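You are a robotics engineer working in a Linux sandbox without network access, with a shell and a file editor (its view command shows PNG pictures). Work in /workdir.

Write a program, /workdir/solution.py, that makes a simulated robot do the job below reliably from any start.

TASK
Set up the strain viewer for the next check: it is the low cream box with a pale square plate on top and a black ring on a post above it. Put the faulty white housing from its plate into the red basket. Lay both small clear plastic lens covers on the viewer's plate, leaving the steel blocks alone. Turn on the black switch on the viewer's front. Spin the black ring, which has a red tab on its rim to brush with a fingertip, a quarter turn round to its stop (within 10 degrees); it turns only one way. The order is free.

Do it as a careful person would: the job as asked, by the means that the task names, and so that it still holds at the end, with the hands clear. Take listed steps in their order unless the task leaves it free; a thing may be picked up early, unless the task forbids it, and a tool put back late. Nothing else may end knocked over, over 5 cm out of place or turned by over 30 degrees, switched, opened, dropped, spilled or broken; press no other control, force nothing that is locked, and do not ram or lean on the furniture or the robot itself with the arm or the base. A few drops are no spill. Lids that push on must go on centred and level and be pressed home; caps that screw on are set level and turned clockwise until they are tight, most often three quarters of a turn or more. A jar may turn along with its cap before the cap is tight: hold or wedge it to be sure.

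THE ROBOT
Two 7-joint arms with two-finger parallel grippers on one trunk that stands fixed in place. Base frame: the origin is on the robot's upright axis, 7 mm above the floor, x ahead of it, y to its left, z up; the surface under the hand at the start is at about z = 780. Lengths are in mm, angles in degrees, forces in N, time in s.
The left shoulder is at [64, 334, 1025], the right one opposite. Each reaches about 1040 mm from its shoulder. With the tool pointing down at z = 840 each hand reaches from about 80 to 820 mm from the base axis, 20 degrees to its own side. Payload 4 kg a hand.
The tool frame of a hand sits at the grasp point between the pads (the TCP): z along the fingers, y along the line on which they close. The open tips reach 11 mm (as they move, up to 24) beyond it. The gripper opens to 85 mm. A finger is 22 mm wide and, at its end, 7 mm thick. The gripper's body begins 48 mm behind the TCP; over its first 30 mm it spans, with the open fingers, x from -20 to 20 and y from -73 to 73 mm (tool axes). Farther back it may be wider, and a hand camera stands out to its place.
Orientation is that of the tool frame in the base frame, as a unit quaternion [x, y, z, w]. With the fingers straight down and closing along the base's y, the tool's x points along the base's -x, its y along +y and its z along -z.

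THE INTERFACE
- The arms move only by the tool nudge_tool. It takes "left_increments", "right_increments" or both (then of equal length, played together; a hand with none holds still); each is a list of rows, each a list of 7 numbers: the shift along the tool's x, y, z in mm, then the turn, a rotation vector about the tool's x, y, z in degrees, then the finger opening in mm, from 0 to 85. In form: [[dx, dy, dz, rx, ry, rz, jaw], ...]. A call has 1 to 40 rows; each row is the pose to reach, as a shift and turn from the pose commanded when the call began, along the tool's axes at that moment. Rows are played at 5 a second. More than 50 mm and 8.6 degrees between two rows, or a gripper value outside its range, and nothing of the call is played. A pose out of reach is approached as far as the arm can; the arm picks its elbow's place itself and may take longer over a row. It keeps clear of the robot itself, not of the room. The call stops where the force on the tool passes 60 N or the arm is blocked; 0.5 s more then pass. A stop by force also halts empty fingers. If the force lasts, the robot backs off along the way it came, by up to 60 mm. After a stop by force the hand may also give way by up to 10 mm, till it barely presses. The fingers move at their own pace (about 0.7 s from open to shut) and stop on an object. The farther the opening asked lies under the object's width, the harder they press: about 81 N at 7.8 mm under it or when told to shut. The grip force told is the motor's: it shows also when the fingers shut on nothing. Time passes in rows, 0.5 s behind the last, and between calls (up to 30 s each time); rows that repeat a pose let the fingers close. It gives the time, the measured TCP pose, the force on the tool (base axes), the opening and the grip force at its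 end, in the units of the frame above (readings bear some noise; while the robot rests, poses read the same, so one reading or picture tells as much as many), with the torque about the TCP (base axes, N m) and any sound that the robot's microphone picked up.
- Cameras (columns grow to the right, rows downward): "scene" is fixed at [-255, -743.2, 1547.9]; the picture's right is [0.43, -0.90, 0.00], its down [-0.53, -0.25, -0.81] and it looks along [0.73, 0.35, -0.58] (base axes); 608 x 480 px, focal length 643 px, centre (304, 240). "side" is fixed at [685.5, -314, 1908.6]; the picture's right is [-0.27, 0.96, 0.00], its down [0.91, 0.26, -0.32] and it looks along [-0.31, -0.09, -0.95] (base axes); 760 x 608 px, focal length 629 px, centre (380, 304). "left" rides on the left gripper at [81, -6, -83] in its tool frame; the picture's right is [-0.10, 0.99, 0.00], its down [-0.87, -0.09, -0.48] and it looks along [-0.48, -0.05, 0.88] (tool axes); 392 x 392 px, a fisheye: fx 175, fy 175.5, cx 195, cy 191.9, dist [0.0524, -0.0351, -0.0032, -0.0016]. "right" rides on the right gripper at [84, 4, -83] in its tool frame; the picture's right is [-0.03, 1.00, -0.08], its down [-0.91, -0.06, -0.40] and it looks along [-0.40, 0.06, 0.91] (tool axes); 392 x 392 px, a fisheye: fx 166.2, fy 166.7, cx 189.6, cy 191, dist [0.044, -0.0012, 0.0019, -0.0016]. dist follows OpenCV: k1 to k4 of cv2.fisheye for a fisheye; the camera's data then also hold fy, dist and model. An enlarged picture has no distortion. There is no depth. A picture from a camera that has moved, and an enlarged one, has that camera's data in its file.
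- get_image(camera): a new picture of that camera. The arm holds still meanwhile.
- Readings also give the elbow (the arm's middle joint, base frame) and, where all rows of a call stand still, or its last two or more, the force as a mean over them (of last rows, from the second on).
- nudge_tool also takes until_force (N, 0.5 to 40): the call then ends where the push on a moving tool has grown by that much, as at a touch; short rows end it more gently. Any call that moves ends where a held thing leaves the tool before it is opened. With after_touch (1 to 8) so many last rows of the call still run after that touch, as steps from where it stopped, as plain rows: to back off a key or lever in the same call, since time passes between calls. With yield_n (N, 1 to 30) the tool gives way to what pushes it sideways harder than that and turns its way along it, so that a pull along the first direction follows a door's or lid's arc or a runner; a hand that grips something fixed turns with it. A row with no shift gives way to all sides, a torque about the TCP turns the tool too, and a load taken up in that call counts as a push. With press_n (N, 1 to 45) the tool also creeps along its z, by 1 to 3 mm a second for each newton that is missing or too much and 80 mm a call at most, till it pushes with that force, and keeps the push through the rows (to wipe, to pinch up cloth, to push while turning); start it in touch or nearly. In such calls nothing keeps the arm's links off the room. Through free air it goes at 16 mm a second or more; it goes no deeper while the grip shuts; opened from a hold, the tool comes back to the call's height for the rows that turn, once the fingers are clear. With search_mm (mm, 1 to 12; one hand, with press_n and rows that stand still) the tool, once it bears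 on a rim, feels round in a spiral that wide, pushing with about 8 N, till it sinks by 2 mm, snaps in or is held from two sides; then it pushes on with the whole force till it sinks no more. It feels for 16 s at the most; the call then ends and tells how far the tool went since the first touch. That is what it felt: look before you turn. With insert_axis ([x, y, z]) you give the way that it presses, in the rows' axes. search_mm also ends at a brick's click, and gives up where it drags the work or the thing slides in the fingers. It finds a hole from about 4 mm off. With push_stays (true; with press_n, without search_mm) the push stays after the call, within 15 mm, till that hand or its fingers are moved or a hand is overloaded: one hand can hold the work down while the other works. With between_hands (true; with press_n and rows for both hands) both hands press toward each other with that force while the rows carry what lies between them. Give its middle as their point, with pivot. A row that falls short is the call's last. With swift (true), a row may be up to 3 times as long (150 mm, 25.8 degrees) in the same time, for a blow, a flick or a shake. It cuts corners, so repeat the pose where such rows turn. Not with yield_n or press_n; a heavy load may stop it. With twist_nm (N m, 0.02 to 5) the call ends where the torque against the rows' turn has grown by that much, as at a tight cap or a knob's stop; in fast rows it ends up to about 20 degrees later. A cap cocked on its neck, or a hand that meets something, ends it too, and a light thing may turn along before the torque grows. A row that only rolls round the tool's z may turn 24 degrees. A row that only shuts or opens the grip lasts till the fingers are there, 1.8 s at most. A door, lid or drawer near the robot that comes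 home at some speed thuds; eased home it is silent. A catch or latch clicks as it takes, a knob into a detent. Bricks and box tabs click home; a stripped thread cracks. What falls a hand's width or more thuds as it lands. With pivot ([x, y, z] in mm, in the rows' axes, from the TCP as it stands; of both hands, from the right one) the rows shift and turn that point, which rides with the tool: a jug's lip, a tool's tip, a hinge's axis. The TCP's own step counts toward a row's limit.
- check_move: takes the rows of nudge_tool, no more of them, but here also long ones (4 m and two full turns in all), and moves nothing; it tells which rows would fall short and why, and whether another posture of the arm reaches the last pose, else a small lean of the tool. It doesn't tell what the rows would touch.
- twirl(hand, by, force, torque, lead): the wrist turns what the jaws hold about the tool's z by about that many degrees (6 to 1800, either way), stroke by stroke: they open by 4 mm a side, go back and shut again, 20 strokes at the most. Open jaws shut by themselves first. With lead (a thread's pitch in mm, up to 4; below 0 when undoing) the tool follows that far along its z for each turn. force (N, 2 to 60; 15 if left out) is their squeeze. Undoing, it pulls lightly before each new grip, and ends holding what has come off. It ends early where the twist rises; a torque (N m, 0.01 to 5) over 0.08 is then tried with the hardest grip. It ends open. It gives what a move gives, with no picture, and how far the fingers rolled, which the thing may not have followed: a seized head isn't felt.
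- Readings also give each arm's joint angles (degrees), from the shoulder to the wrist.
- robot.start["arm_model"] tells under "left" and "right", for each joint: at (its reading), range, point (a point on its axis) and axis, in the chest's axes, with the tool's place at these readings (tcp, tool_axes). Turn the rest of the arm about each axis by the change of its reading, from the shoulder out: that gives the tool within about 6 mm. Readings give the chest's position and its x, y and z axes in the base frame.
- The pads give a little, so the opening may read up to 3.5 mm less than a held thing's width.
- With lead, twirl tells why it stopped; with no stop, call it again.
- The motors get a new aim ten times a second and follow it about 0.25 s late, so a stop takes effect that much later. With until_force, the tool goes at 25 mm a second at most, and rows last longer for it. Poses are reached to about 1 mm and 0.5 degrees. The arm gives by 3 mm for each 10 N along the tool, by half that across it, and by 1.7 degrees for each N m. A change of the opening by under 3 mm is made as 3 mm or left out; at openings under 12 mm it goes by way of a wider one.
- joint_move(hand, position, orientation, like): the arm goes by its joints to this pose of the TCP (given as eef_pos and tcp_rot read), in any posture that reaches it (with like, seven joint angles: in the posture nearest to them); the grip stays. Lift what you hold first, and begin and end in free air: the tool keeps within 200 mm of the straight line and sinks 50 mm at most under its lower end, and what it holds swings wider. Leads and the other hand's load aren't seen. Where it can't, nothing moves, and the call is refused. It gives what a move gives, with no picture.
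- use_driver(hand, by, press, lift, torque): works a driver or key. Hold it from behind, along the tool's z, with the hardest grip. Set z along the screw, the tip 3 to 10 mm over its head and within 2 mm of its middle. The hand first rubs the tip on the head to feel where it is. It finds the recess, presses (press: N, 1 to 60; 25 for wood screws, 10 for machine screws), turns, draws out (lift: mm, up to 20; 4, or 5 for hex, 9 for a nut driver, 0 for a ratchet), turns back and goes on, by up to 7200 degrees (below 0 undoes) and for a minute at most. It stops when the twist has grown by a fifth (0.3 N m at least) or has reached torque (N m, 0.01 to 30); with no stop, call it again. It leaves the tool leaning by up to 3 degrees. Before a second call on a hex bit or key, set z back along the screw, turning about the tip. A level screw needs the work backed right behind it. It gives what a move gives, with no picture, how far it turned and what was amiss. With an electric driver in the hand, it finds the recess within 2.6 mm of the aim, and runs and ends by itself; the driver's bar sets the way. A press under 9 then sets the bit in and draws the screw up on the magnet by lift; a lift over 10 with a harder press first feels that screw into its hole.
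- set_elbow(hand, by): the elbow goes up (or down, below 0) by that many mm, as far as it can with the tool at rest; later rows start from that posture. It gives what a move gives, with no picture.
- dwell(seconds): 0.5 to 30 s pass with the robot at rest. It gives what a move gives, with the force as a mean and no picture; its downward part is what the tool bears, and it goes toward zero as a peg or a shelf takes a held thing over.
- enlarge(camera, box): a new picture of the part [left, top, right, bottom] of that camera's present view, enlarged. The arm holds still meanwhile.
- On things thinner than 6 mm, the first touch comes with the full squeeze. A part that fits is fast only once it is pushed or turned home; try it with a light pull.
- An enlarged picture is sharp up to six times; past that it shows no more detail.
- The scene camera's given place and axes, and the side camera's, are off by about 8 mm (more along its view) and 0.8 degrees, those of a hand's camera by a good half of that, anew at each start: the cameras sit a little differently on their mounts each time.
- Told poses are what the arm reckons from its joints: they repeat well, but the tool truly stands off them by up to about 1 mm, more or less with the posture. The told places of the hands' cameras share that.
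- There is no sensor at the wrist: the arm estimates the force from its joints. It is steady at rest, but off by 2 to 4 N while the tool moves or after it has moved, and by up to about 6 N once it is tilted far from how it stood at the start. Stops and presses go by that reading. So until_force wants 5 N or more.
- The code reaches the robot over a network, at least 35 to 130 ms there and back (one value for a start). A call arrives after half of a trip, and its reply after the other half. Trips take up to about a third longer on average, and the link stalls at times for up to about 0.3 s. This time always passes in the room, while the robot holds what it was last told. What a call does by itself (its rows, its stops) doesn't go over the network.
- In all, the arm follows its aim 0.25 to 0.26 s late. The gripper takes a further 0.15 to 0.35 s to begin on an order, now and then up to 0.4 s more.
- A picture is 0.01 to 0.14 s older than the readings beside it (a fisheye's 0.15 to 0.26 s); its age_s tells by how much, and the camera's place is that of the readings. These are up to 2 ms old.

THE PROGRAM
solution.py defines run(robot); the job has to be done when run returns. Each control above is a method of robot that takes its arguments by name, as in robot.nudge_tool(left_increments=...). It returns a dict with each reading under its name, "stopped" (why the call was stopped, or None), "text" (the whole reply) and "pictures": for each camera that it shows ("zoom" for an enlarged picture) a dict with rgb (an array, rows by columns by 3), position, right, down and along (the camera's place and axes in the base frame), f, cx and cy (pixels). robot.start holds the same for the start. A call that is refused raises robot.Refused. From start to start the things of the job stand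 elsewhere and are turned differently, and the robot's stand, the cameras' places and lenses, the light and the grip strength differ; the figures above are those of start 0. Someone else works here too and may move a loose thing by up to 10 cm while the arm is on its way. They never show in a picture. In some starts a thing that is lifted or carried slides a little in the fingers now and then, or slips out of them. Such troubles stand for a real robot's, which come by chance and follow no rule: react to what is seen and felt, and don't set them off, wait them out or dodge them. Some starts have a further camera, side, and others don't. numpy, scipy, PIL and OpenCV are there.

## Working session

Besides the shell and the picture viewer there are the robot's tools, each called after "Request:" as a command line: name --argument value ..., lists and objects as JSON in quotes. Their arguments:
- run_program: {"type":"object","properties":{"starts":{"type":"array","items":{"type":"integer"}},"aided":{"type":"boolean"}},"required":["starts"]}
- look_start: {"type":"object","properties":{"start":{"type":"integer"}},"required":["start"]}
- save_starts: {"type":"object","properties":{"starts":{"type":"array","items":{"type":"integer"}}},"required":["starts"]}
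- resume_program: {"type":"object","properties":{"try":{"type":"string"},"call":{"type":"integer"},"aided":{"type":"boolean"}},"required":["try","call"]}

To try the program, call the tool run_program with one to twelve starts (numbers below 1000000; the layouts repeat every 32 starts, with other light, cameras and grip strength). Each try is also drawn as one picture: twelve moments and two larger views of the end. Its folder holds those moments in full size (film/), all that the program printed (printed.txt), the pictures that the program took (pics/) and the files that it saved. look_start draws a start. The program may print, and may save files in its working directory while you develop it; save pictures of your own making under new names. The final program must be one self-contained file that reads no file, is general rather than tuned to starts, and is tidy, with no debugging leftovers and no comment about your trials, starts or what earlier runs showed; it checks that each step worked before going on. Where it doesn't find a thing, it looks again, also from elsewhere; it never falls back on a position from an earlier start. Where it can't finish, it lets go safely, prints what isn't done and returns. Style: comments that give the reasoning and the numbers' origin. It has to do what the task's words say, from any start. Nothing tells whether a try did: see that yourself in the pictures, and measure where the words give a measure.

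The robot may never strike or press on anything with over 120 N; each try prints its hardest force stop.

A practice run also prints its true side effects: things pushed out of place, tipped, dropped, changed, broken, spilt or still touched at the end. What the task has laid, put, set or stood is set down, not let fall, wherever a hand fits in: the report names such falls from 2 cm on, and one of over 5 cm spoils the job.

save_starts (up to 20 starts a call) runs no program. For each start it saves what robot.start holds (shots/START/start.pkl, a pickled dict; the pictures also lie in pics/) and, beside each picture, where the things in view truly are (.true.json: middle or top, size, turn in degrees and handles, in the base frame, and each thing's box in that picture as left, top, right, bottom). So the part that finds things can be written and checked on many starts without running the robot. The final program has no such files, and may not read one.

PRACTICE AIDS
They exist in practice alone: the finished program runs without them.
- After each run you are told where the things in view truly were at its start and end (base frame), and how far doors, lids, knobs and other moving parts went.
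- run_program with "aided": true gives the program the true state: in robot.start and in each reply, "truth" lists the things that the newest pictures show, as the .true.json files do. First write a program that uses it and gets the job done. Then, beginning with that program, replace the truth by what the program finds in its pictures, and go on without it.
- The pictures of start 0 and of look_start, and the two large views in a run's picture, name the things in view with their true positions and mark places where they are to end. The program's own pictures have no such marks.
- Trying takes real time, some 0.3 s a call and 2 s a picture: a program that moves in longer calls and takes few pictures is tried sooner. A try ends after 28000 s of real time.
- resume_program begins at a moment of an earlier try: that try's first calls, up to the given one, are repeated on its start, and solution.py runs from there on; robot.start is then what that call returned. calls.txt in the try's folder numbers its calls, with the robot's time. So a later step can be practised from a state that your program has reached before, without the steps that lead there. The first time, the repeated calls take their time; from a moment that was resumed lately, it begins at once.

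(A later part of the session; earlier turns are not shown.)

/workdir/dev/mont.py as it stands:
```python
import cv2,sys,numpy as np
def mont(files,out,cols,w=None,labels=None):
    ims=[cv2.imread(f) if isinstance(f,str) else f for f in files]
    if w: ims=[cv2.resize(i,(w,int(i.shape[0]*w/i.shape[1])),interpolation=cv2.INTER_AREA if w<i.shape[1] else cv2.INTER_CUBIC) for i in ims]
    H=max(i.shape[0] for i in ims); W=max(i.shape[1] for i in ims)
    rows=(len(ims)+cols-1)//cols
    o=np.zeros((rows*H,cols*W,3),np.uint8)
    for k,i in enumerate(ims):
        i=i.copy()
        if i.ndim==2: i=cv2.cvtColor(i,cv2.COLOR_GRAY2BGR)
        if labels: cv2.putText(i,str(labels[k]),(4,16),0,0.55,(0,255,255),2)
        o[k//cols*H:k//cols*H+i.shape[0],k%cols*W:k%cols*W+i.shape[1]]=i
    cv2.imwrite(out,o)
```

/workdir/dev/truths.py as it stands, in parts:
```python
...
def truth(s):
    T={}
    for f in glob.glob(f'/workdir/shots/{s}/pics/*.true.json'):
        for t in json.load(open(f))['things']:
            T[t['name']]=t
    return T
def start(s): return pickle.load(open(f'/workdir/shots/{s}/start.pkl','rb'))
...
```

View /workdir/dev/m1.png

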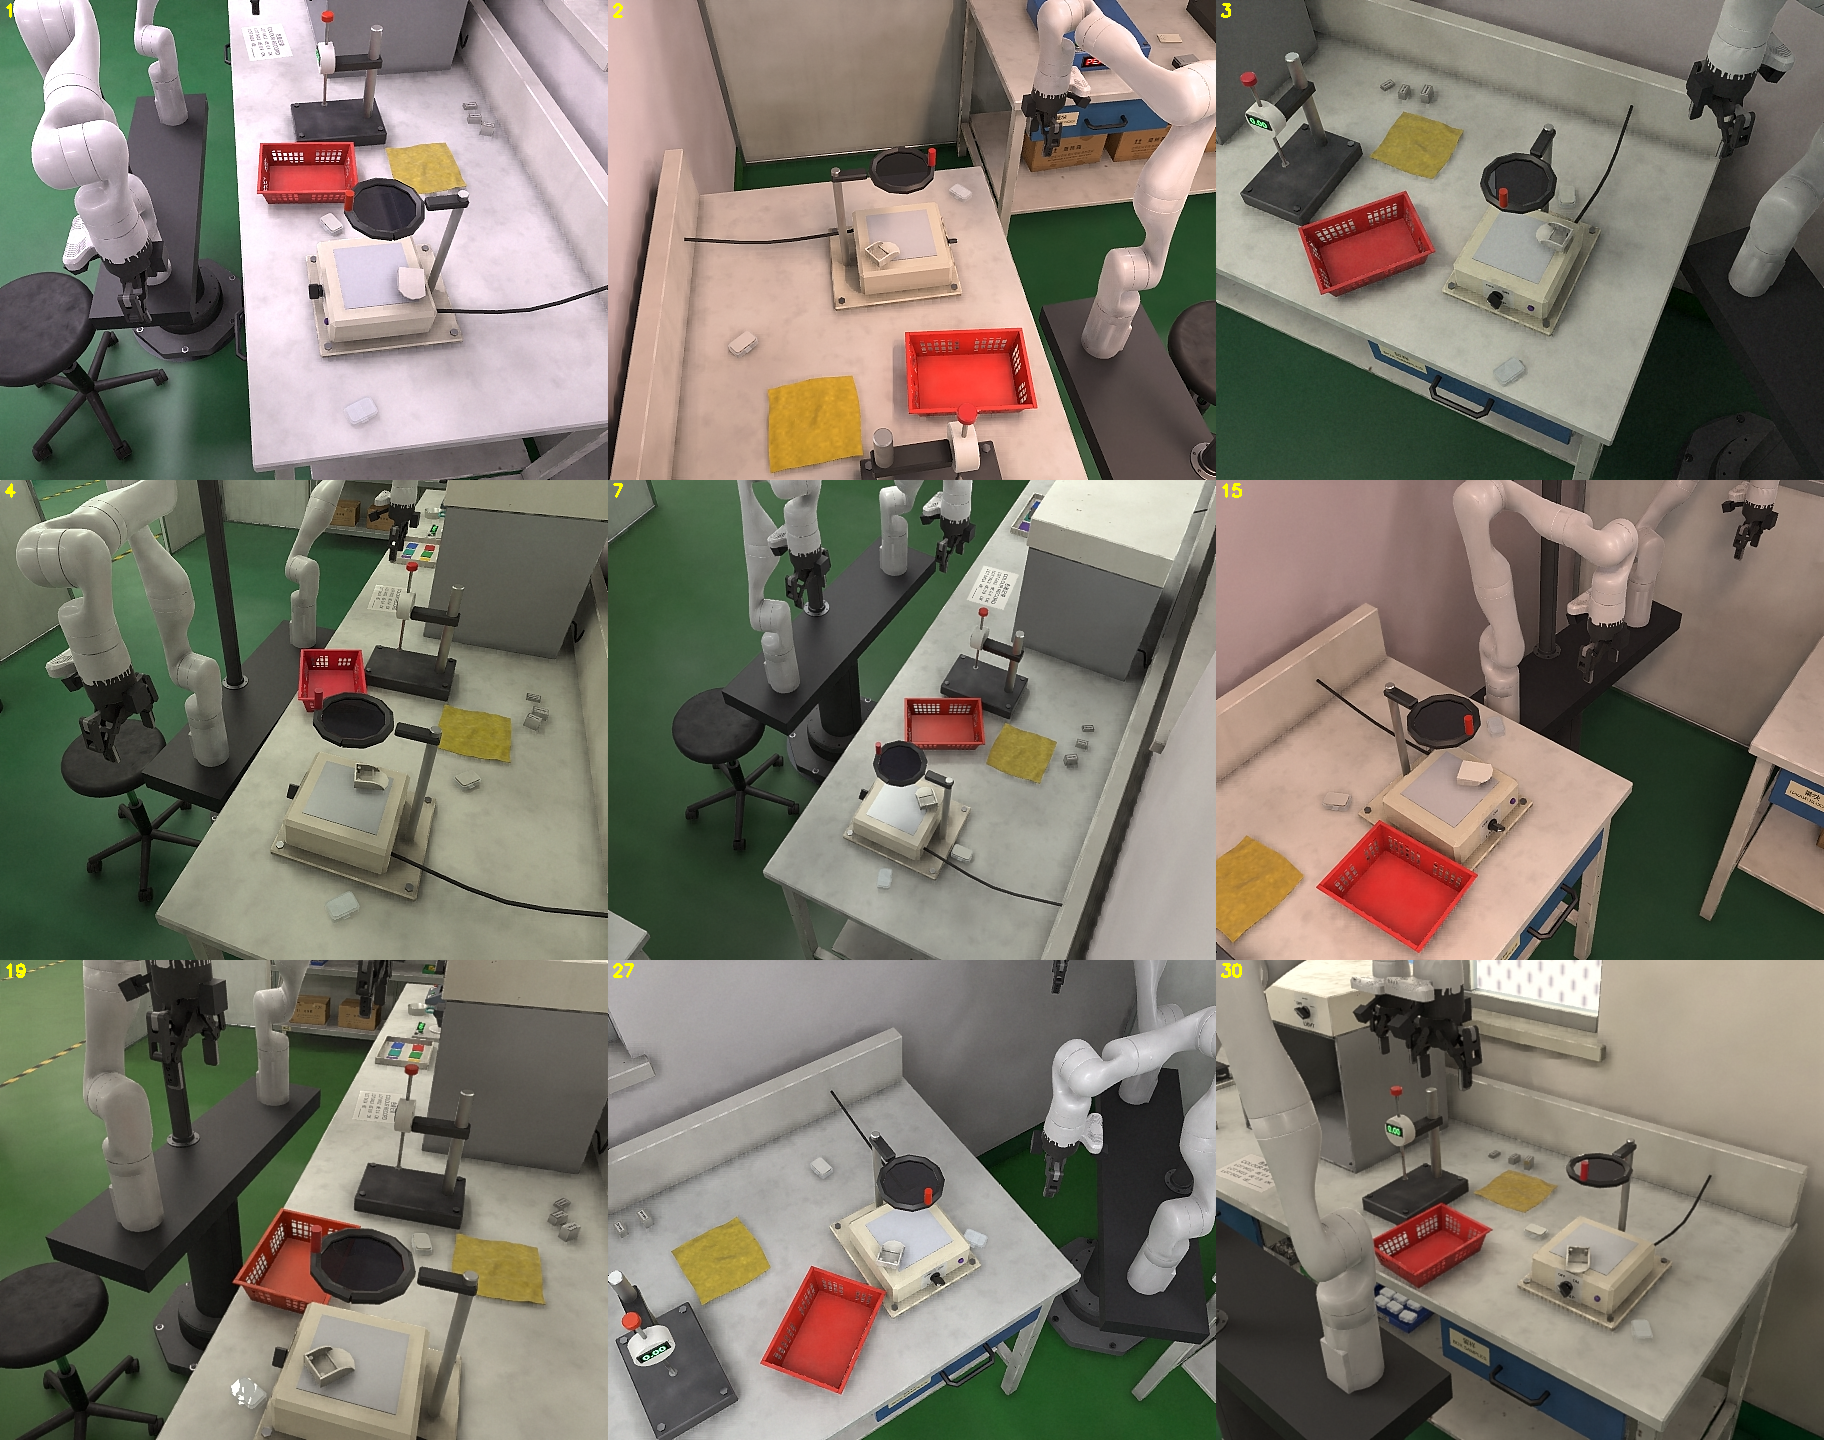

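View /workdir/dev/m2.png

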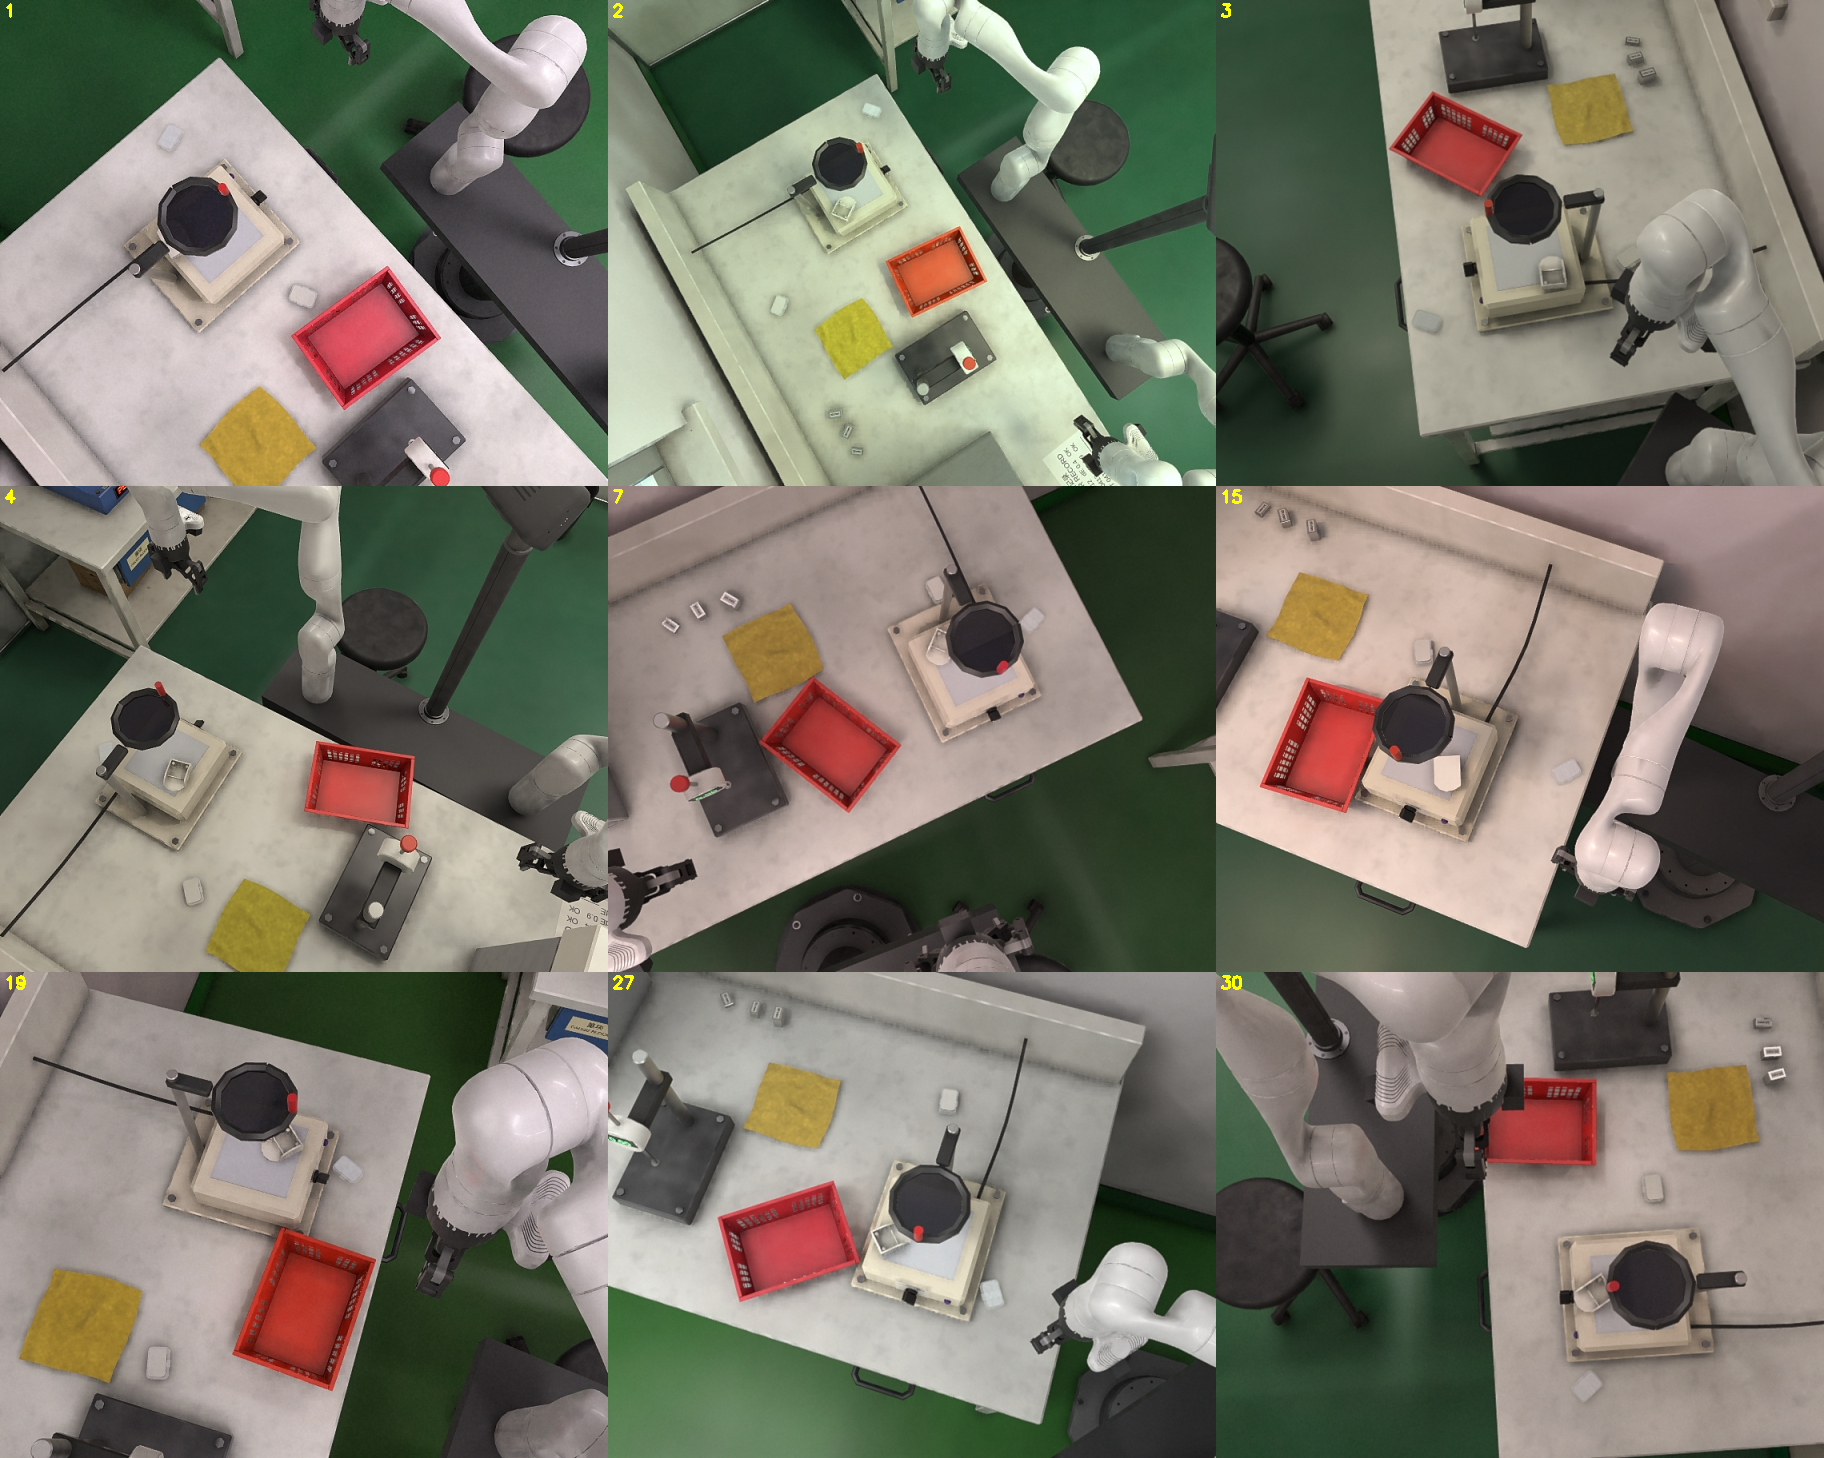

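```bash
cd /workdir; cat > solution.py <<'E'
import numpy as np, time
from scipy.spatial.transform import Rotation as Rot
def run(robot):
    s=robot.start
    print([k for k in s])
    print([m for m in dir(robot) if not m.startswith('_')])
    for box in ([290,250,470,420],[340,345,400,395],[315,290,390,350],[345,155,460,250],[480,315,540,365],[325,225,385,275],[190,0,370,190]):
        t=time.time()
        r=robot.enlarge(camera='scene',box=box)
        z=r['pictures']['zoom']
        print(time.time()-t,{k:(v.shape if k=='rgb' else v) for k,v in z.items()})
    print(r['text']); print([k for k in r])
    r=robot.enlarge(camera='side',box=[180,280,380,490])
    r=robot.enlarge(camera='right',box=[90,160,230,300]); z=r['pictures']['zoom'];print({k:(v.shape if k=='rgb' else v) for k,v in z.items()})
    r=robot.enlarge(camera='right',box=[60,60,330,330]); z=r['pictures']['zoom'];print({k:(v.shape if k=='rgb' else v) for k,v in z.items()})
    r=robot.nudge_tool(right_increments=[[0,0,-20,0,0,0,85],[0,0,-40,0,0,0,0]])
    print(r['text']); print([k for k in r], r['pictures'].keys())
    r=robot.check_move(right_increments=[[-300,0,0,0,0,0,85],[-800,0,-40,0,0,0,0]])
    print(r)
    r=robot.joint_move(hand='right',position=[300,-500,1250],orientation=list(Rot.from_euler('xz',[180,0],degrees=True).as_quat()))
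    print(r['text'])
    r=robot.get_image(camera='scene')
    r=robot.get_image(camera='right')
    r=robot.set_elbow(hand='right',by=-50)
    print(r['text'])
E
```

```text
(no output)
```

Request:
run_program --starts '[0]' --aided true

```text
start 0: the program ran to its end; ended at 17 s after 16 calls; force stops 0; side effects: none; picture: runs/003_start0/film.png
truly, at the start (base frame, mm): faulty housing middle [436.0, -486.0, 878.0], turned 85.0 degrees; reject basket middle [495.0, -230.0, 809.0], turned 141.0 degrees; sample lens cover middle [592.0, -719.0, 788.0], turned -80.0 degrees; strain viewer stage top [497.0, -538.0, 868.0], turned -93.0 degrees; dull lens cover middle [719.0, -381.0, 788.0], turned 10.0 degrees; strain viewer switch middle [389.0, -533.0, 830.0], turned to 0.0 degrees (shut 0.0, open 90.0); strain viewer filter ring middle [490.0, -538.0, 1052.0], turned to 0.0 degrees (shut 0.0, open 90.0); thickness gauge plunger middle [508.0, -11.0, 1022.0], slid to -0.0 (shut 0.0, open 43.0)
truly, at the end (base frame, mm): faulty housing middle [436.0, -486.0, 878.0], turned 85.0 degrees; reject basket middle [495.0, -230.0, 809.0], turned 141.0 degrees; sample lens cover middle [592.0, -719.0, 788.0], turned -80.0 degrees; strain viewer stage top [497.0, -538.0, 868.0], turned -93.0 degrees; dull lens cover middle [719.0, -381.0, 788.0], turned 10.0 degrees; strain viewer switch middle [389.0, -533.0, 830.0], turned to 0.0 degrees (shut 0.0, open 90.0); strain viewer filter ring middle [490.0, -538.0, 1052.0], turned to 0.0 degrees (shut 0.0, open 90.0); thickness gauge plunger middle [508.0, -11.0, 1022.0], slid to -0.0 (shut 0.0, open 43.0)
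truly, parts that move: strain viewer switch turns from 0 (shut) to 90 (open) degrees: 0 at the start, 0 to 0 on the way, 0 at the end; strain viewer filter ring turns from 0 (shut) to 90 (open) degrees: 0 at the start, 0 to 0 on the way, 0 at the end; thickness gauge plunger slides from 0 (shut) to 43 (open) mm: -0 at the start, -0 to -0 on the way, -0 at the end
, 838.0]}, {'name': 'sample lens cover', 'centre': [592.0, -719.0, 788.0], 'size': [50.0, 33.0, 15.0], 'yaw': -80.0, 'tilt': 0, 'foot_top_z': [780.0, 795.0]}, {'name': 'strain viewer stage', 'top': [497.0, -538.0, 868.0], 'size': [115.0, 115.0], 'yaw': -93.0}, {'name': 'dull lens cover', 'centre': [719.0, -381.0, 788.0], 'size': [50.0, 33.0, 15.0], 'yaw': 10.0, 'tilt': 0, 'foot_top_z': [780.0, 795.0]}, {'name': 'strain viewer switch', 'centre': [389.0, -533.0, 830.0], 'handles': [[383.0, -532.0, 830.0]], 'moves': 'turns', 'axis': [1.0, -0.05, 0.0], 'pivot': [401.0, -533.0, 830.0], 'now': 0.0, 'shut_open': [0.0, 90.0]}, {'name': 'strain viewer filter ring', 'centre': [490.0, -538.0, 1052.0], 'handles': [[435.0, -535.0, 1079.0]], 'moves': 'turns', 'axis': [0.0, 0.0, 1.0], 'pivot': [492.0, -538.0, 1051.0], 'now': 0.0, 'shut_open': [0.0, 90.0]}, {'name': 'thickness gauge plunger', 'centre': [508.0, -11.0, 1022.0], 'handles': [[508.0, -11.0, 1096.0]], 'moves': 'slides', 'axis': [0.0, 0.0, -1.0], 'now': -0.0, 'shut_open': [0.0, 43.0]}], 'pictures': {}}
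time: 12.8
left_eef_pos: [369.8, -69.6, 1210.3]
left_tcp_rot: [0.0, 1.0, 0.0, 0.0]
left_ft_force: [0.4, -0.5, 0.6]
left_ft_torque: [0.1, 0.01, 0.02]
left_width: 85.1
left_gripper_force: 0.1
left_joint angles: [47.0, 32.9, -16.0, 31.4, 9.6, 116.4, 123.8]
left_elbow: [218.9, 168.1, 1379.1]
right_eef_pos: [300.3, -499.4, 1249.6]
right_tcp_rot: [1.0, -0.001, -0.001, 0.0]
right_ft_force: [-0.3, -0.1, 0.4]
right_ft_torque: [0.08, 0.05, -0.08]
right_width: 0.0
right_gripper_force: 63.2
right_joint angles: [-32.9, 0.1, 2.6, 68.7, 0.0, 111.3, 35.4]
right_elbow: [57.9, -335.1, 1446.1]
chest position: [-0.1, -0.1, 1024.8]
chest axes: [[1.0, 0.0, 0.0], [0.0, 1.0, 0.0], [0.0, 0.0, 1.0]]
time: 17.1
left_eef_pos: [369.8, -69.6, 1210.5]
left_tcp_rot: [0.0, 1.0, 0.0, 0.0]
left_ft_force: [0.3, -0.5, 0.6]
left_ft_torque: [0.1, -0.01, 0.04]
left_width: 85.1
left_gripper_force: 0.1
left_joint angles: [47.0, 32.9, -16.0, 31.4, 9.6, 116.4, 123.8]
left_elbow: [218.9, 168.1, 1379.1]
right_eef_pos: [300.2, -499.9, 1249.3]
right_tcp_rot: [1.0, -0.001, -0.001, 0.0]
right_ft_force: [0.1, -1.3, -0.5]
right_ft_torque: [0.21, 0.13, -0.12]
right_width: 0.0
right_gripper_force: 63.3
right_joint angles: [-100.2, 21.7, -103.7, 67.2, 23.5, 116.3, 6.3]
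right_elbow: [19.8, -474.9, 1418.2]
right hand out of reach, approached as far as the arm can: row 1
chest position: [-0.1, -0.1, 1024.8]
chest axes: [[1.0, 0.0, 0.0], [0.0, 1.0, 0.0], [0.0, 0.0, 1.0]]
```

```bash
cd /workdir/runs/003_start0; ls . pics film; cut -c1-700 printed.txt | head -75; cat calls.txt | cut -c1-200
```

```text
.:
calls.txt
film
film.png
pics
printed.txt
solution.py

film:
00_0s.png
01_0s.png
02_13s.png
03_13s.png
04_13s.png
05_13s.png
06_13s.png
07_13s.png
08_13s.png
09_13s.png
10_17s.png
11_17s.png

pics:
000_left.json
000_left.png
000_right.json
000_right.png
000_scene.json
000_scene.png
000_side.json
000_side.png
001_zoom.json
001_zoom.png
002_zoom.json
002_zoom.png
003_zoom.json
003_zoom.png
004_zoom.json
004_zoom.png
005_zoom.json
005_zoom.png
006_zoom.json
006_zoom.png
007_zoom.json
007_zoom.png
008_zoom.json
008_zoom.png
009_zoom.json
009_zoom.png
010_zoom.json
010_zoom.png
015_scene.json
015_scene.png
016_right.json
016_right.png
['stopped', 'text', 'time', 'left_eef_pos', 'left_tcp_rot', 'left_ft_force', 'left_ft_torque', 'left_width', 'left_gripper_force', 'left_joint angles', 'left_elbow', 'right_eef_pos', 'right_tcp_rot', 'right_ft_force', 'right_ft_torque', 'right_width', 'right_gripper_force', 'right_joint angles', 'right_elbow', 'chest position', 'chest axes', 'truth', 'pictures', 'arm_model']
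['Refused', 'start']
0.543555736541748 {'position': array([-255. , -743.2, 1547.9]), 'right': array([ 0.429 , -0.9033,  0.    ]), 'down': array([-0.5278, -0.2507, -0.8115]), 'along': array([ 0.733 ,  0.3481, -0.5843]), 'f': 1815.4, 'cx': 89.4, 'cy': -28.2, 'age_s': 0.03, 'rgb': (480, 608, 3)}
0.40339040756225586 {'position': array([-255. , -743.2, 1547.9]), 'right': array([ 0.429 , -0.9033,  0.    ]), 'down': array([-0.5278, -0.2507, -0.8115]), 'along': array([ 0.733 ,  0.3481, -0.5843]), 'f': 6172.3, 'cx': -329.6, 'cy': -1008.0, 'age_s': 0.047, 'rgb': (480, 608, 3)}
0.37775707244873047 {'position': array([-255. , -743.2, 1547.9]), 'right': array([ 0.429 , -0.9033,  0.    ]), 'down': array([-0.5278, -0.2507, -0.8115]), 'along': array([ 0.733 ,  0.3481, -0.5843]), 'f': 5143.6, 'cx': -84.0, 'cy': -400.0, 'age_s': 0.04, 'rgb': (480, 608, 3)}
0.44463491439819336 {'position': array([-255. , -743.2, 1547.9]), 'right': array([ 0.429 , -0.9033,  0.    ]), 'down': array([-0.5278, -0.2507, -0.8115]), 'along': array([ 0.733 ,  0.3481, -0.5843]), 'f': 3248.6, 'cx': -193.7, 'cy': 429.5, 'age_s': 0.034, 'rgb': (480, 608, 3)}
0.35396409034729004 {'position': array([-255. , -743.2, 1547.9]), 'right': array([ 0.429 , -0.9033,  0.    ]), 'down': array([-0.5278, -0.2507, -0.8115]), 'along': array([ 0.733 ,  0.3481, -0.5843]), 'f': 6172.3, 'cx': -1673.6, 'cy': -720.0, 'age_s': 0.027, 'rgb': (480, 608, 3)}
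0.350355863571167 {'position': array([-255. , -743.2, 1547.9]), 'right': array([ 0.429 , -0.9033,  0.    ]), 'down': array([-0.5278, -0.2507, -0.8115]), 'along': array([ 0.733 ,  0.3481, -0.5843]), 'f': 6172.3, 'cx': -185.6, 'cy': 144.0, 'age_s': 0.021, 'rgb': (480, 608, 3)}
0.4074130058288574 {'position': array([-255. , -743.2, 1547.9]), 'right': array([ 0.429 , -0.9033,  0.    ]), 'down': array([-0.5278, -0.2507, -0.8115]), 'along': array([ 0.733 ,  0.3481, -0.5843]), 'f': 1624.3, 'cx': 364.6, 'cy': 606.3, 'age_s': 0.047, 'rgb': (480, 608, 3)}
2.53 times; it has an f, cx and cy of its own
['stopped', 'text', '2.53 times; it has an f, cx and cy of its own', 'truth', 'pictures']
{'position': array([ 240.1, -432.2, 1271.5]), 'right': array([0.0346, 0.9961, 0.082 ]), 'down': array([ 0.9136, -0.0647,  0.4015]), 'along': array([ 0.4053,  0.061 , -0.9121]), 'f': 367.2, 'cx': 287.5, 'cy': 77.5, 'age_s': 0.193, 'rgb': (392, 392, 3)}
{'position': array([ 240.1, -432.2, 1271.5]), 'right': array([0.0346, 0.9961, 0.082 ]), 'down': array([ 0.9136, -0.0647,  0.4015]), 'along': array([ 0.4053,  0.061 , -0.9121]), 'f': 112.8, 'cx': 149.9, 'cy': 149.9, 'age_s': 0.176, 'rgb': (392, 392, 3)}
time: 2.3
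left_eef_pos: [369.8, -69.6, 1210.3]
left_tcp_rot: [0.0, 1.0, 0.0, 0.0]
left_ft_force: [0.0, 0.0, 0.0]
left_ft_torque: [0.0, 0.0, 0.02]
left_width: 85.1
left_gripper_force: 0.1
left_joint angles: [47.0, 32.9, -16.0, 31.4, 9.6, 116.4, 123.8]
left_elbow: [218.9, 168.1, 1379.1]
right_eef_pos: [324.2, -436.0, 1228.9]
right_tcp_rot: [0.001, 1.0, 0.0, 0.001]
right_ft_force: [1.1, -0.8, 0.2]
right_ft_torque: [0.22, 0.17, -0.04]
right_width: 0.0
right_gripper_force: 1.6
right_joint angles: [-30.9, -2.0, -8.2, 74.8, -0.3, 107.1, -157.5]
right_elbow: [43.9, -327.1, 1445.0]
right joints allow a turn about the tool's z of: [10.0, -330.0]
chest position: [-0.1, -0.1, 1024.8]
chest axes: [[1.0, 0.0, 0.0], [0.0, 1.0, 0.0], [0.0, 0.0, 1.0]]
['stopped', 'text', 'time', 'left_eef_pos', 'left_tcp_rot', 'left_ft_force', 'left_ft_torque', 'left_width', 'left_gripper_force', 'left_joint angles', 'left_elbow', 'right_eef_pos', 'right_tcp_rot', 'right_ft_force', 'right_ft_torque', 'right_width', 'right_gripper_force', 'right_joint angles', 'right_elbow', "right joints allow a turn about the tool's z of", 'chest position', 'chest axes', 'truth', 'pictures'] dict_keys([])
{'stopped': None, 'text': 'right hand would fall short: row 1, 2 (row 1: joint 6 at its end (1 is at the shoulder); short by 89.0 mm and 0.0 degrees; no clear posture reaches the last pose from here)', 'right hand would fall short': 'row 1, 2 (row 1: joint 6 at its end (1 is at the shoulder); short by 89.0 mm and 0.0 degrees; no clear posture reaches the last pose from here)', 'truth': [{'name': 'faulty housing', 'centre': [436.0, -486.0, 878.0], 'size': [64.0, 46.0, 19.0], 'yaw': 85.0, 'tilt': 0, 'foot_top_z': [868.0, 887.0]}, {'name': 'reject basket', 'centre': [495.0, -230.0, 809.0], 'size': [226.0, 169.0, 59.0], 'yaw': 141.0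, 'tilt': 0, 'foot_top_z': [780.0, 838.0]}, {'name': 'sample len
time: 12.8
left_eef_pos: [369.8, -69.6, 1210.3]
left_tcp_rot: [0.0, 1.0, 0.0, 0.0]
left_ft_force: [0.4, -0.5, 0.6]
left_ft_torque: [0.1, 0.01, 0.02]
left_width: 85.1
left_gripper_force: 0.1
left_joint angles: [47.0, 32.9, -16.0, 31.4, 9.6, 116.4, 123.8]
left_elbow: [218.9, 168.1, 1379.1]
right_eef_pos: [300.3, -499.4, 1249.6]
right_tcp_rot: [1.0, -0.001, -0.001, 0.0]
right_ft_force: [-0.3, -0.1, 0.4]
right_ft_torque: [0.08, 0.05, -0.08]
right_width: 0.0
right_gripper_force: 63.2
right_joint angles: [-32.9, 0.1, 2.6, 68.7, 0.0, 111.3, 35.4]
right_elbow: [57.9, -335.1, 1446.1]
chest position: [-0.1, -0.1, 1024.8]
chest axes: [[1.0, 0.0, 0.0], [0.0, 1.0, 0.0], [0.0, 0.0, 1.0]]
time: 17.1
left_eef_pos: [369.8, -69.6, 1210.5]
left_tcp_rot: [0.0, 1.0, 0.0, 0.0]
left_ft_force: [0.3, -0.5, 0.6]
left_ft_torque: [0.1, -0.01, 0.04]
left_width: 85.1
left_gripper_force: 0.1
left_joint angles: [47.0, 32.9, -16.0, 31.4, 9.6, 116.4, 123.8]
left_elbow: [218.9, 168.1, 1379.1]
right_eef_pos: [300.2, -499.9, 1249.3]
right_tcp_rot: [1.0, -0.001, -0.001, 0.0]
right_ft_force: [0.1, -1.3, -0.5]
right_ft_torque: [0.21, 0.13, -0.12]
right_width: 0.0
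right_gripper_force: 63.3
right_joint angles: [-100.2, 21.7, -103.7, 67.2, 23.5, 116.3, 6.3]
right_elbow: [19.8, -474.9, 1418.2]
right hand out of reach, approached as far as the arm can: row 1
chest position: [-0.1, -0.1, 1024.8]
chest axes: [[1.0, 0.0, 0.0], [0.0, 1.0, 0.0], [0.0, 0.0, 1.0]]
1 0.1 s enlarge
2 0.1 s enlarge
3 0.2 s enlarge
4 0.2 s enlarge
5 0.3 s enlarge
6 0.4 s enlarge
7 0.4 s enlarge
8 0.5 s enlarge
9 0.5 s enlarge
10 0.6 s enlarge
11 2.3 s nudge_tool
12 2.4 s check_move
13 12.8 s joint_move
14 12.8 s get_image
15 12.9 s get_image
16 17.1 s set_elbow
```

```bash
cd /workdir/dev; python3 -c "
from mont import *
mont([f'../runs/003_start0/pics/{k:03d}_zoom.png' for k in range(1,9)]+['../runs/003_start0/pics/015_scene.png'],'m1.png',3)
"
```

```text
(no output)
```

View /workdir/dev/m1.png

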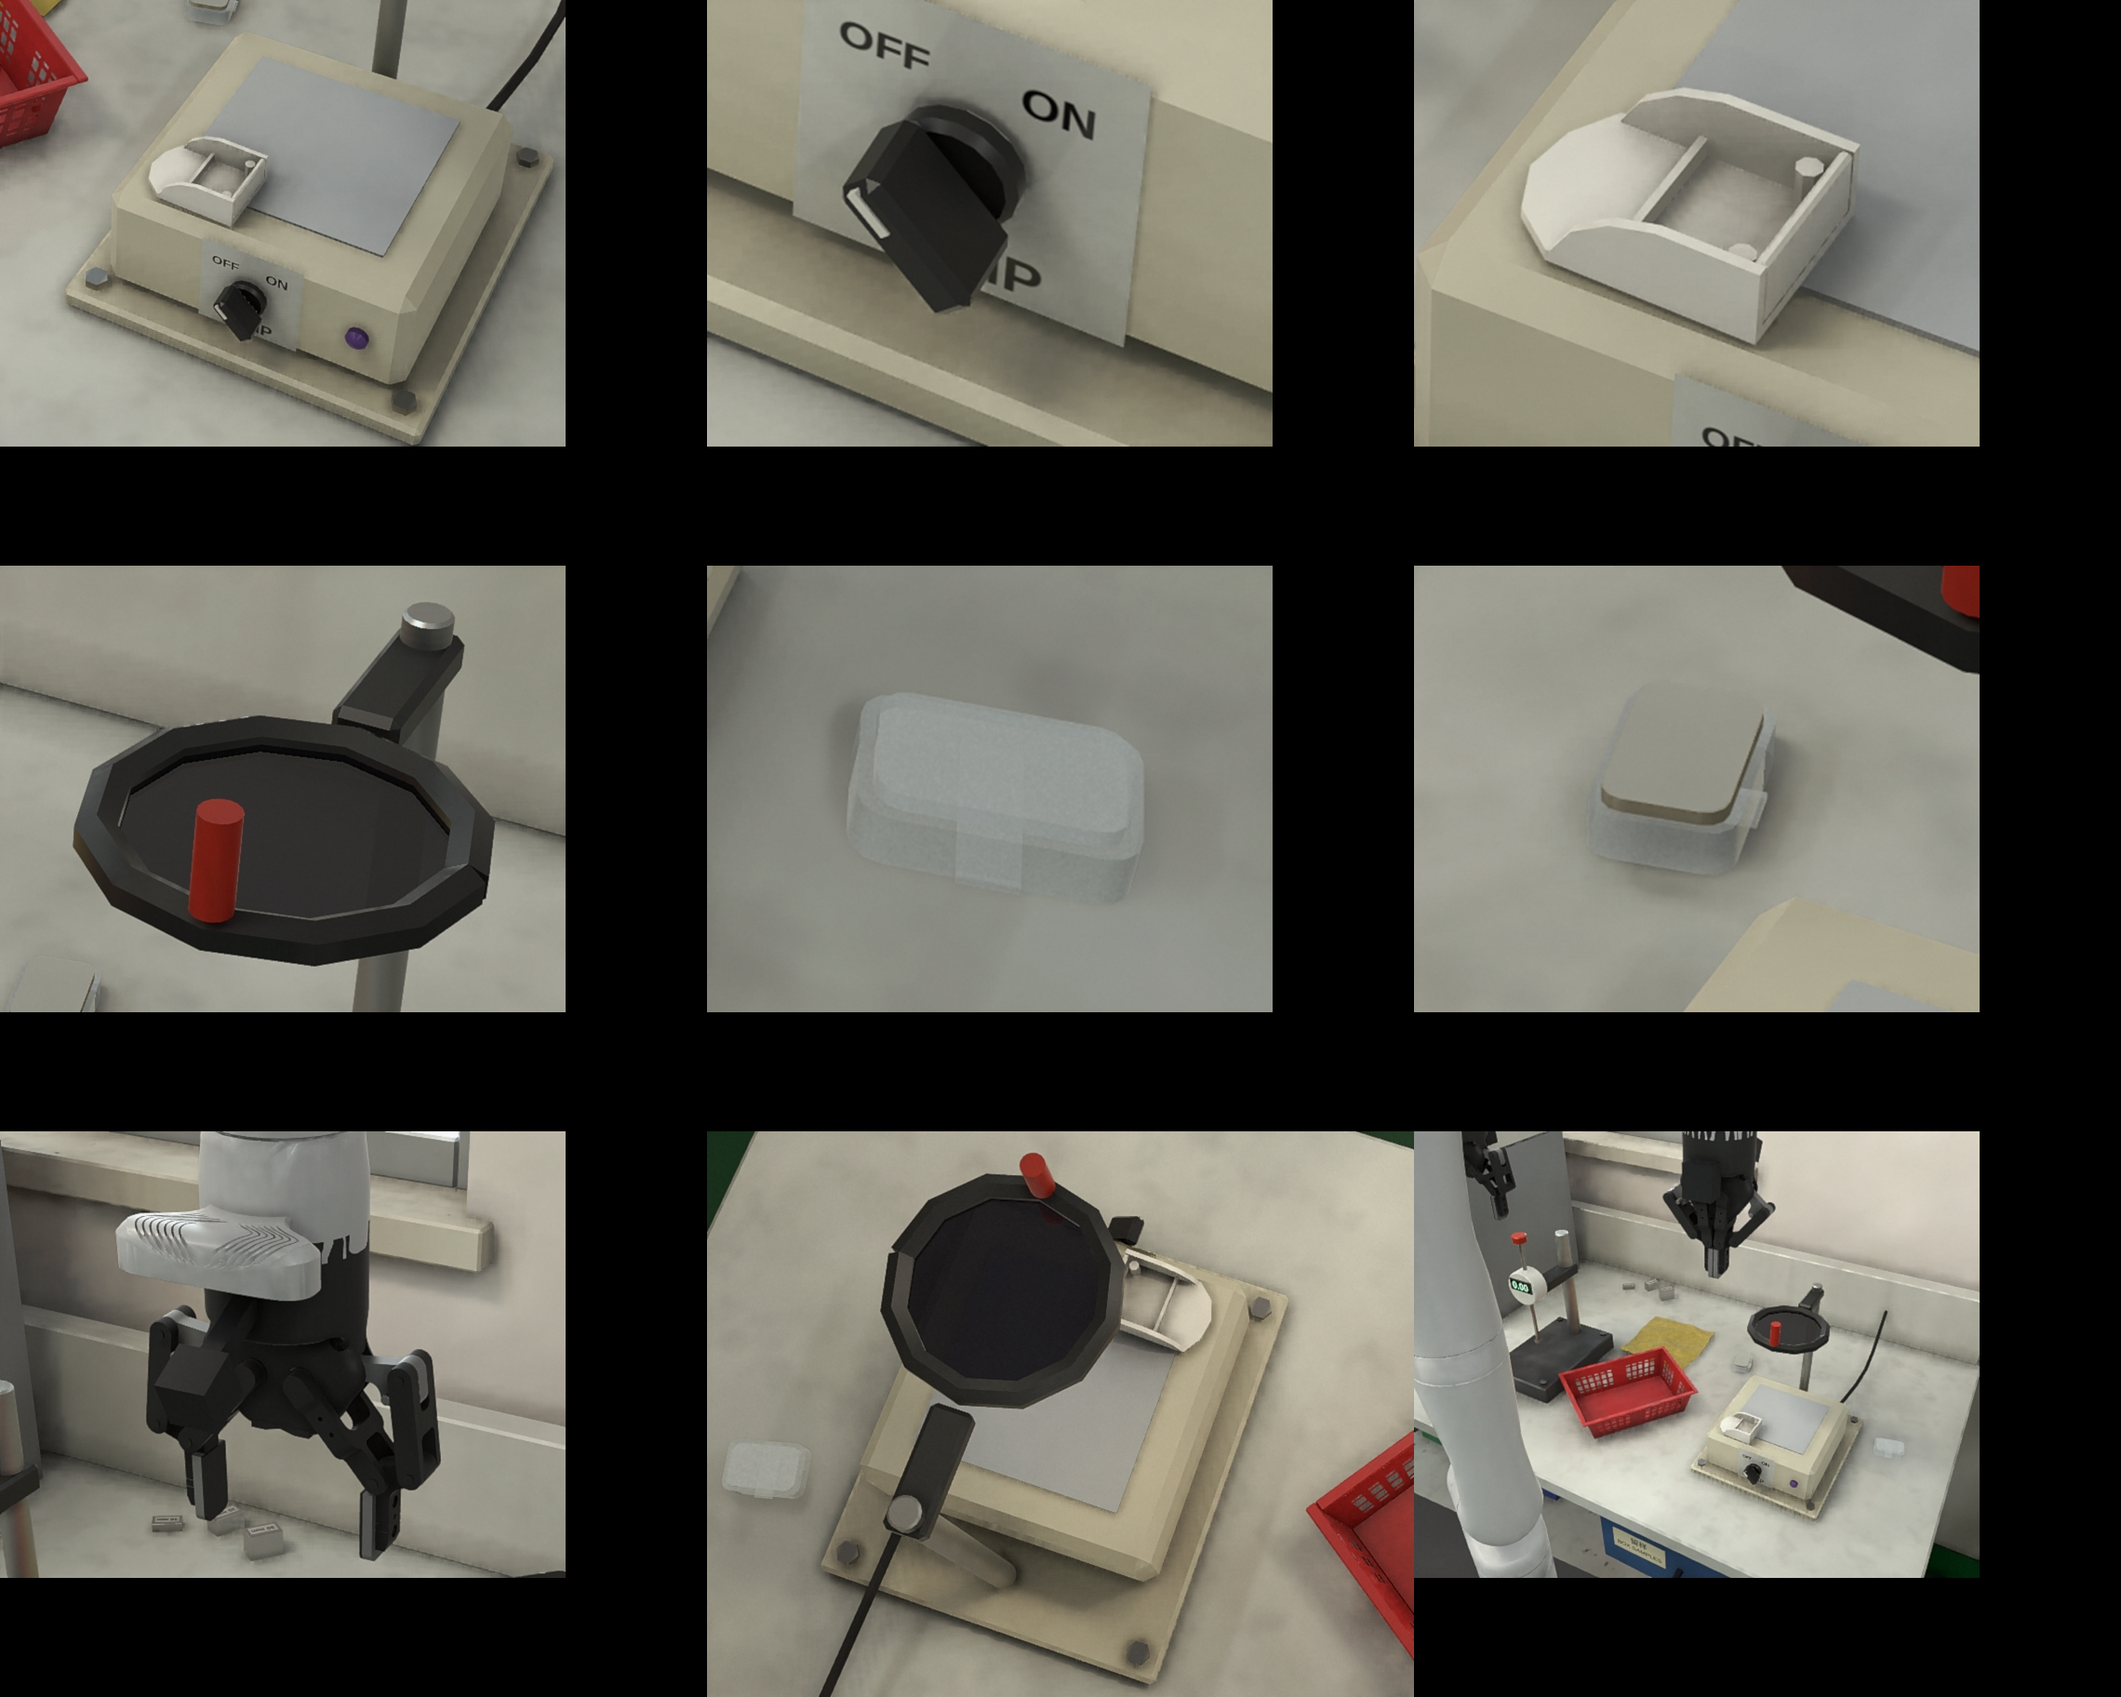

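```bash
cd /workdir/dev; cat > rel.py <<'E'
from truths import *
I=lambda v: ','.join(str(int(round(x))) for x in np.atleast_1d(v))
for s in range(40):
    T=truth(s); d=start(s)
    st=T['strain viewer stage']; o=np.array(st['top']); sw=T['strain viewer switch']
    sc=T['reject basket']['size'][0]/236
    a=np.radians(st['yaw']+90); R=np.array([[np.cos(a),np.sin(a),0],[-np.sin(a),np.cos(a),0],[0,0,1]])
    L=lambda p:I(R@(np.array(p)-o)/sc)
    out=[f'{s} s={sc:.3f} tab/s={T["reject basket"]["foot_top_z"][0]/sc:.0f} rob',L([0,0,o[2]])[:-2]]
    for n in ['thickness gauge plunger','sample lens cover','dull lens cover','reject basket','duster','light booth light selector','colour record sheet']:
        if n in T: out+=['|',n[:5],L(T[n].get('centre',T[n].get('top')))]
    print(*out)
E
python3 rel.py
```

```text
0 s=0.958 tab/s=815 rob -548,534 | thick -17,550,161 | sampl 109,-184,-84 | dull  223,176,-84 | rejec -19,321,-62
1 s=1.076 tab/s=821 rob -535,529 | thick -22,551,161 | sampl -63,-230,-84 | dull  -50,206,-84 | rejec -90,349,-61 | colou -148,1031,-91
2 s=1.059 tab/s=820 rob -499,523 | thick -14,550,161 | sampl -183,-195,-83 | dull  355,174,-83 | rejec -82,333,-61 | colou -133,1031,-91
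3 s=1.034 tab/s=815 rob 59,-717 | sampl -220,-77,-84 | dull  215,-17,-84 | rejec -101,299,-62
4 s=1.042 tab/s=823 rob -473,486 | thick -19,550,161 | sampl 43,-173,-84 | dull  215,200,-84 | rejec -172,414,-61 | colou -145,1029,-92
5 s=0.949 tab/s=813 rob -505,528 | thick -20,550,160 | sampl -107,-155,-84 | dull  389,194,-84 | rejec -105,317,-62
6 s=1.051 tab/s=818 rob -579,582 | thick -20,550,161 | sampl -189,-81,-85 | dull  132,223,-85 | rejec -138,261,-62 | light -6,880,358 | colou -144,1029,-92
7 s=0.953 tab/s=818 rob -630,658 | thick -20,550,160 | sampl 40,-174,-85 | dull  191,-15,-85 | rejec -28,333,-62 | light -8,880,358
8 s=1.038 tab/s=821 rob -481,573 | thick -21,549,161 | sampl -202,-46,-84 | dull  343,280,-84 | rejec -165,311,-62 | colou -147,1027,-92
9 s=1.072 tab/s=821 rob -538,520 | thick -14,549,160 | sampl -48,-243,-84 | dull  261,140,-84 | rejec -137,300,-61 | colou -135,1029,-91
10 s=0.966 tab/s=824 rob -501,591 | thick -17,550,160 | sampl -225,-25,-84 | dull  206,39,-84 | rejec -96,300,-61
11 s=0.953 tab/s=818 rob -509,671 | thick -14,549,160 | sampl -193,-103,-84 | dull  302,92,-84 | rejec -111,281,-62 | light 2,878,358
12 s=0.928 tab/s=819 rob -599,627 | thick -20,551,161 | sampl -151,-176,-84 | dull  217,141,-84 | rejec -111,277,-61
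13 s=0.962 tab/s=811 rob -553,618 | thick -13,551,161 | sampl -181,-249,-83 | dull  251,170,-83 | rejec -95,335,-61
14 s=0.924 tab/s=818 rob -631,709 | thick -15,550,161 | sampl 36,-183,-83 | dull  221,38,-83 | rejec -135,251,-62 | light 1,879,358
15 s=1.081 tab/s=821 rob 186,-694 | sampl 82,-251,-83 | dull  221,120,-83 | rejec -44,206,-61
16 s=0.945 tab/s=830 rob -520,754 | thick -19,550,161 | sampl 15,-254,-84 | dull  333,97,-84 | rejec -67,282,-61
17 s=0.924 tab/s=810 rob -494,535 | thick -21,549,160 | sampl -42,-168,-84 | dull  361,247,-84 | rejec 4,329,-62
18 s=0.958 tab/s=827 rob -600,709 | thick -19,550,161 | sampl 59,-223,-84 | dull  181,210,-84 | rejec -13,381,-62 | light -6,878,357
19 s=0.936 tab/s=820 rob -590,694 | thick -14,548,160 | sampl -155,-47,-83 | dull  66,392,-83 | rejec -154,236,-61 | light 2,878,358
20 s=1.030 tab/s=828 rob -496,522 | thick -13,551,161 | sampl -89,-191,-84 | dull  152,241,-84 | rejec -26,264,-61 | colou -133,1031,-91
21 s=1.068 tab/s=817 rob -476,499 | thick -13,551,161 | sampl -223,-233,-84 | dull  273,-6,-84 | rejec -87,256,-62 | colou -133,1032,-92
22 s=1.076 tab/s=819 rob -425,539 | thick -22,551,161 | sampl -139,-246,-85 | dull  -93,165,-85 | rejec -12,316,-61 | colou -148,1030,-92
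23 s=0.958 tab/s=830 rob -488,539 | thick -16,551,161 | sampl 43,-233,-85 | dull  325,222,-85 | rejec -140,333,-62
24 s=0.953 tab/s=823 rob -539,554 | thick -15,550,162 | sampl -154,-123,-84 | dull  254,161,-84 | rejec -45,260,-61
25 s=0.958 tab/s=821 rob -559,551 | thick -18,551,161 | sampl -130,-159,-84 | dull  278,141,-84 | rejec -123,274,-62 | light -2,881,358
26 s=0.962 tab/s=820 rob -476,577 | thick -20,550,161 | sampl -102,-265,-83 | dull  243,61,-83 | rejec -87,311,-61 | light -6,880,359
27 s=1.047 tab/s=826 rob -114,-740 | sampl -53,-149,-84 | dull  323,53,-84 | rejec -82,256,-62
28 s=1.059 tab/s=828 rob -473,518 | thick -17,550,160 | sampl -60,-256,-84 | dull  191,129,-84 | rejec -151,265,-61 | duste 218,366,-92 | colou -140,1029,-92
29 s=1.064 tab/s=829 rob -481,537 | thick -14,550,160 | sampl -155,-176,-85 | dull  178,230,-85 | rejec -87,281,-62 | duste 220,366,-92 | colou -133,1031,-92
30 s=0.941 tab/s=816 rob -523,586 | thick -20,550,162 | sampl -86,-167,-84 | dull  77,207,-84 | rejec -149,346,-62 | light -7,881,358
31 s=0.966 tab/s=814 rob -484,564 | thick -14,549,161 | sampl -43,-205,-84 | dull  188,240,-84 | rejec -183,414,-61 | light 3,880,358
32 s=0.958 tab/s=815 rob -548,534 | thick -17,550,161 | sampl 109,-184,-84 | dull  223,176,-84 | rejec -19,321,-62
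33 s=1.076 tab/s=821 rob -535,529 | thick -22,551,161 | sampl -63,-230,-84 | dull  -50,206,-84 | rejec -90,349,-61 | colou -148,1031,-91
34 s=1.059 tab/s=820 rob -499,523 | thick -14,550,161 | sampl -183,-195,-83 | dull  355,174,-83 | rejec -82,333,-61 | light 3,880,359 | colou -133,1031,-91
35 s=1.034 tab/s=815 rob 59,-717 | sampl -220,-77,-84 | dull  215,-17,-84 | rejec -101,299,-62
36 s=1.042 tab/s=823 rob -473,486 | thick -19,550,161 | sampl 43,-173,-84 | dull  215,200,-84 | rejec -172,414,-61 | colou -145,1029,-92
37 s=0.949 tab/s=813 rob -505,528 | thick -20,550,160 | sampl -107,-155,-84 | dull  389,194,-84 | rejec -105,317,-62
38 s=1.051 tab/s=818 rob -579,582 | thick -20,550,161 | sampl -189,-81,-85 | dull  132,223,-85 | rejec -138,261,-62 | colou -144,1029,-92
39 s=0.953 tab/s=818 rob -630,658 | thick -20,550,160 | sampl 40,-174,-85 | dull  191,-15,-85 | rejec -28,333,-62 | light -8,880,358
```

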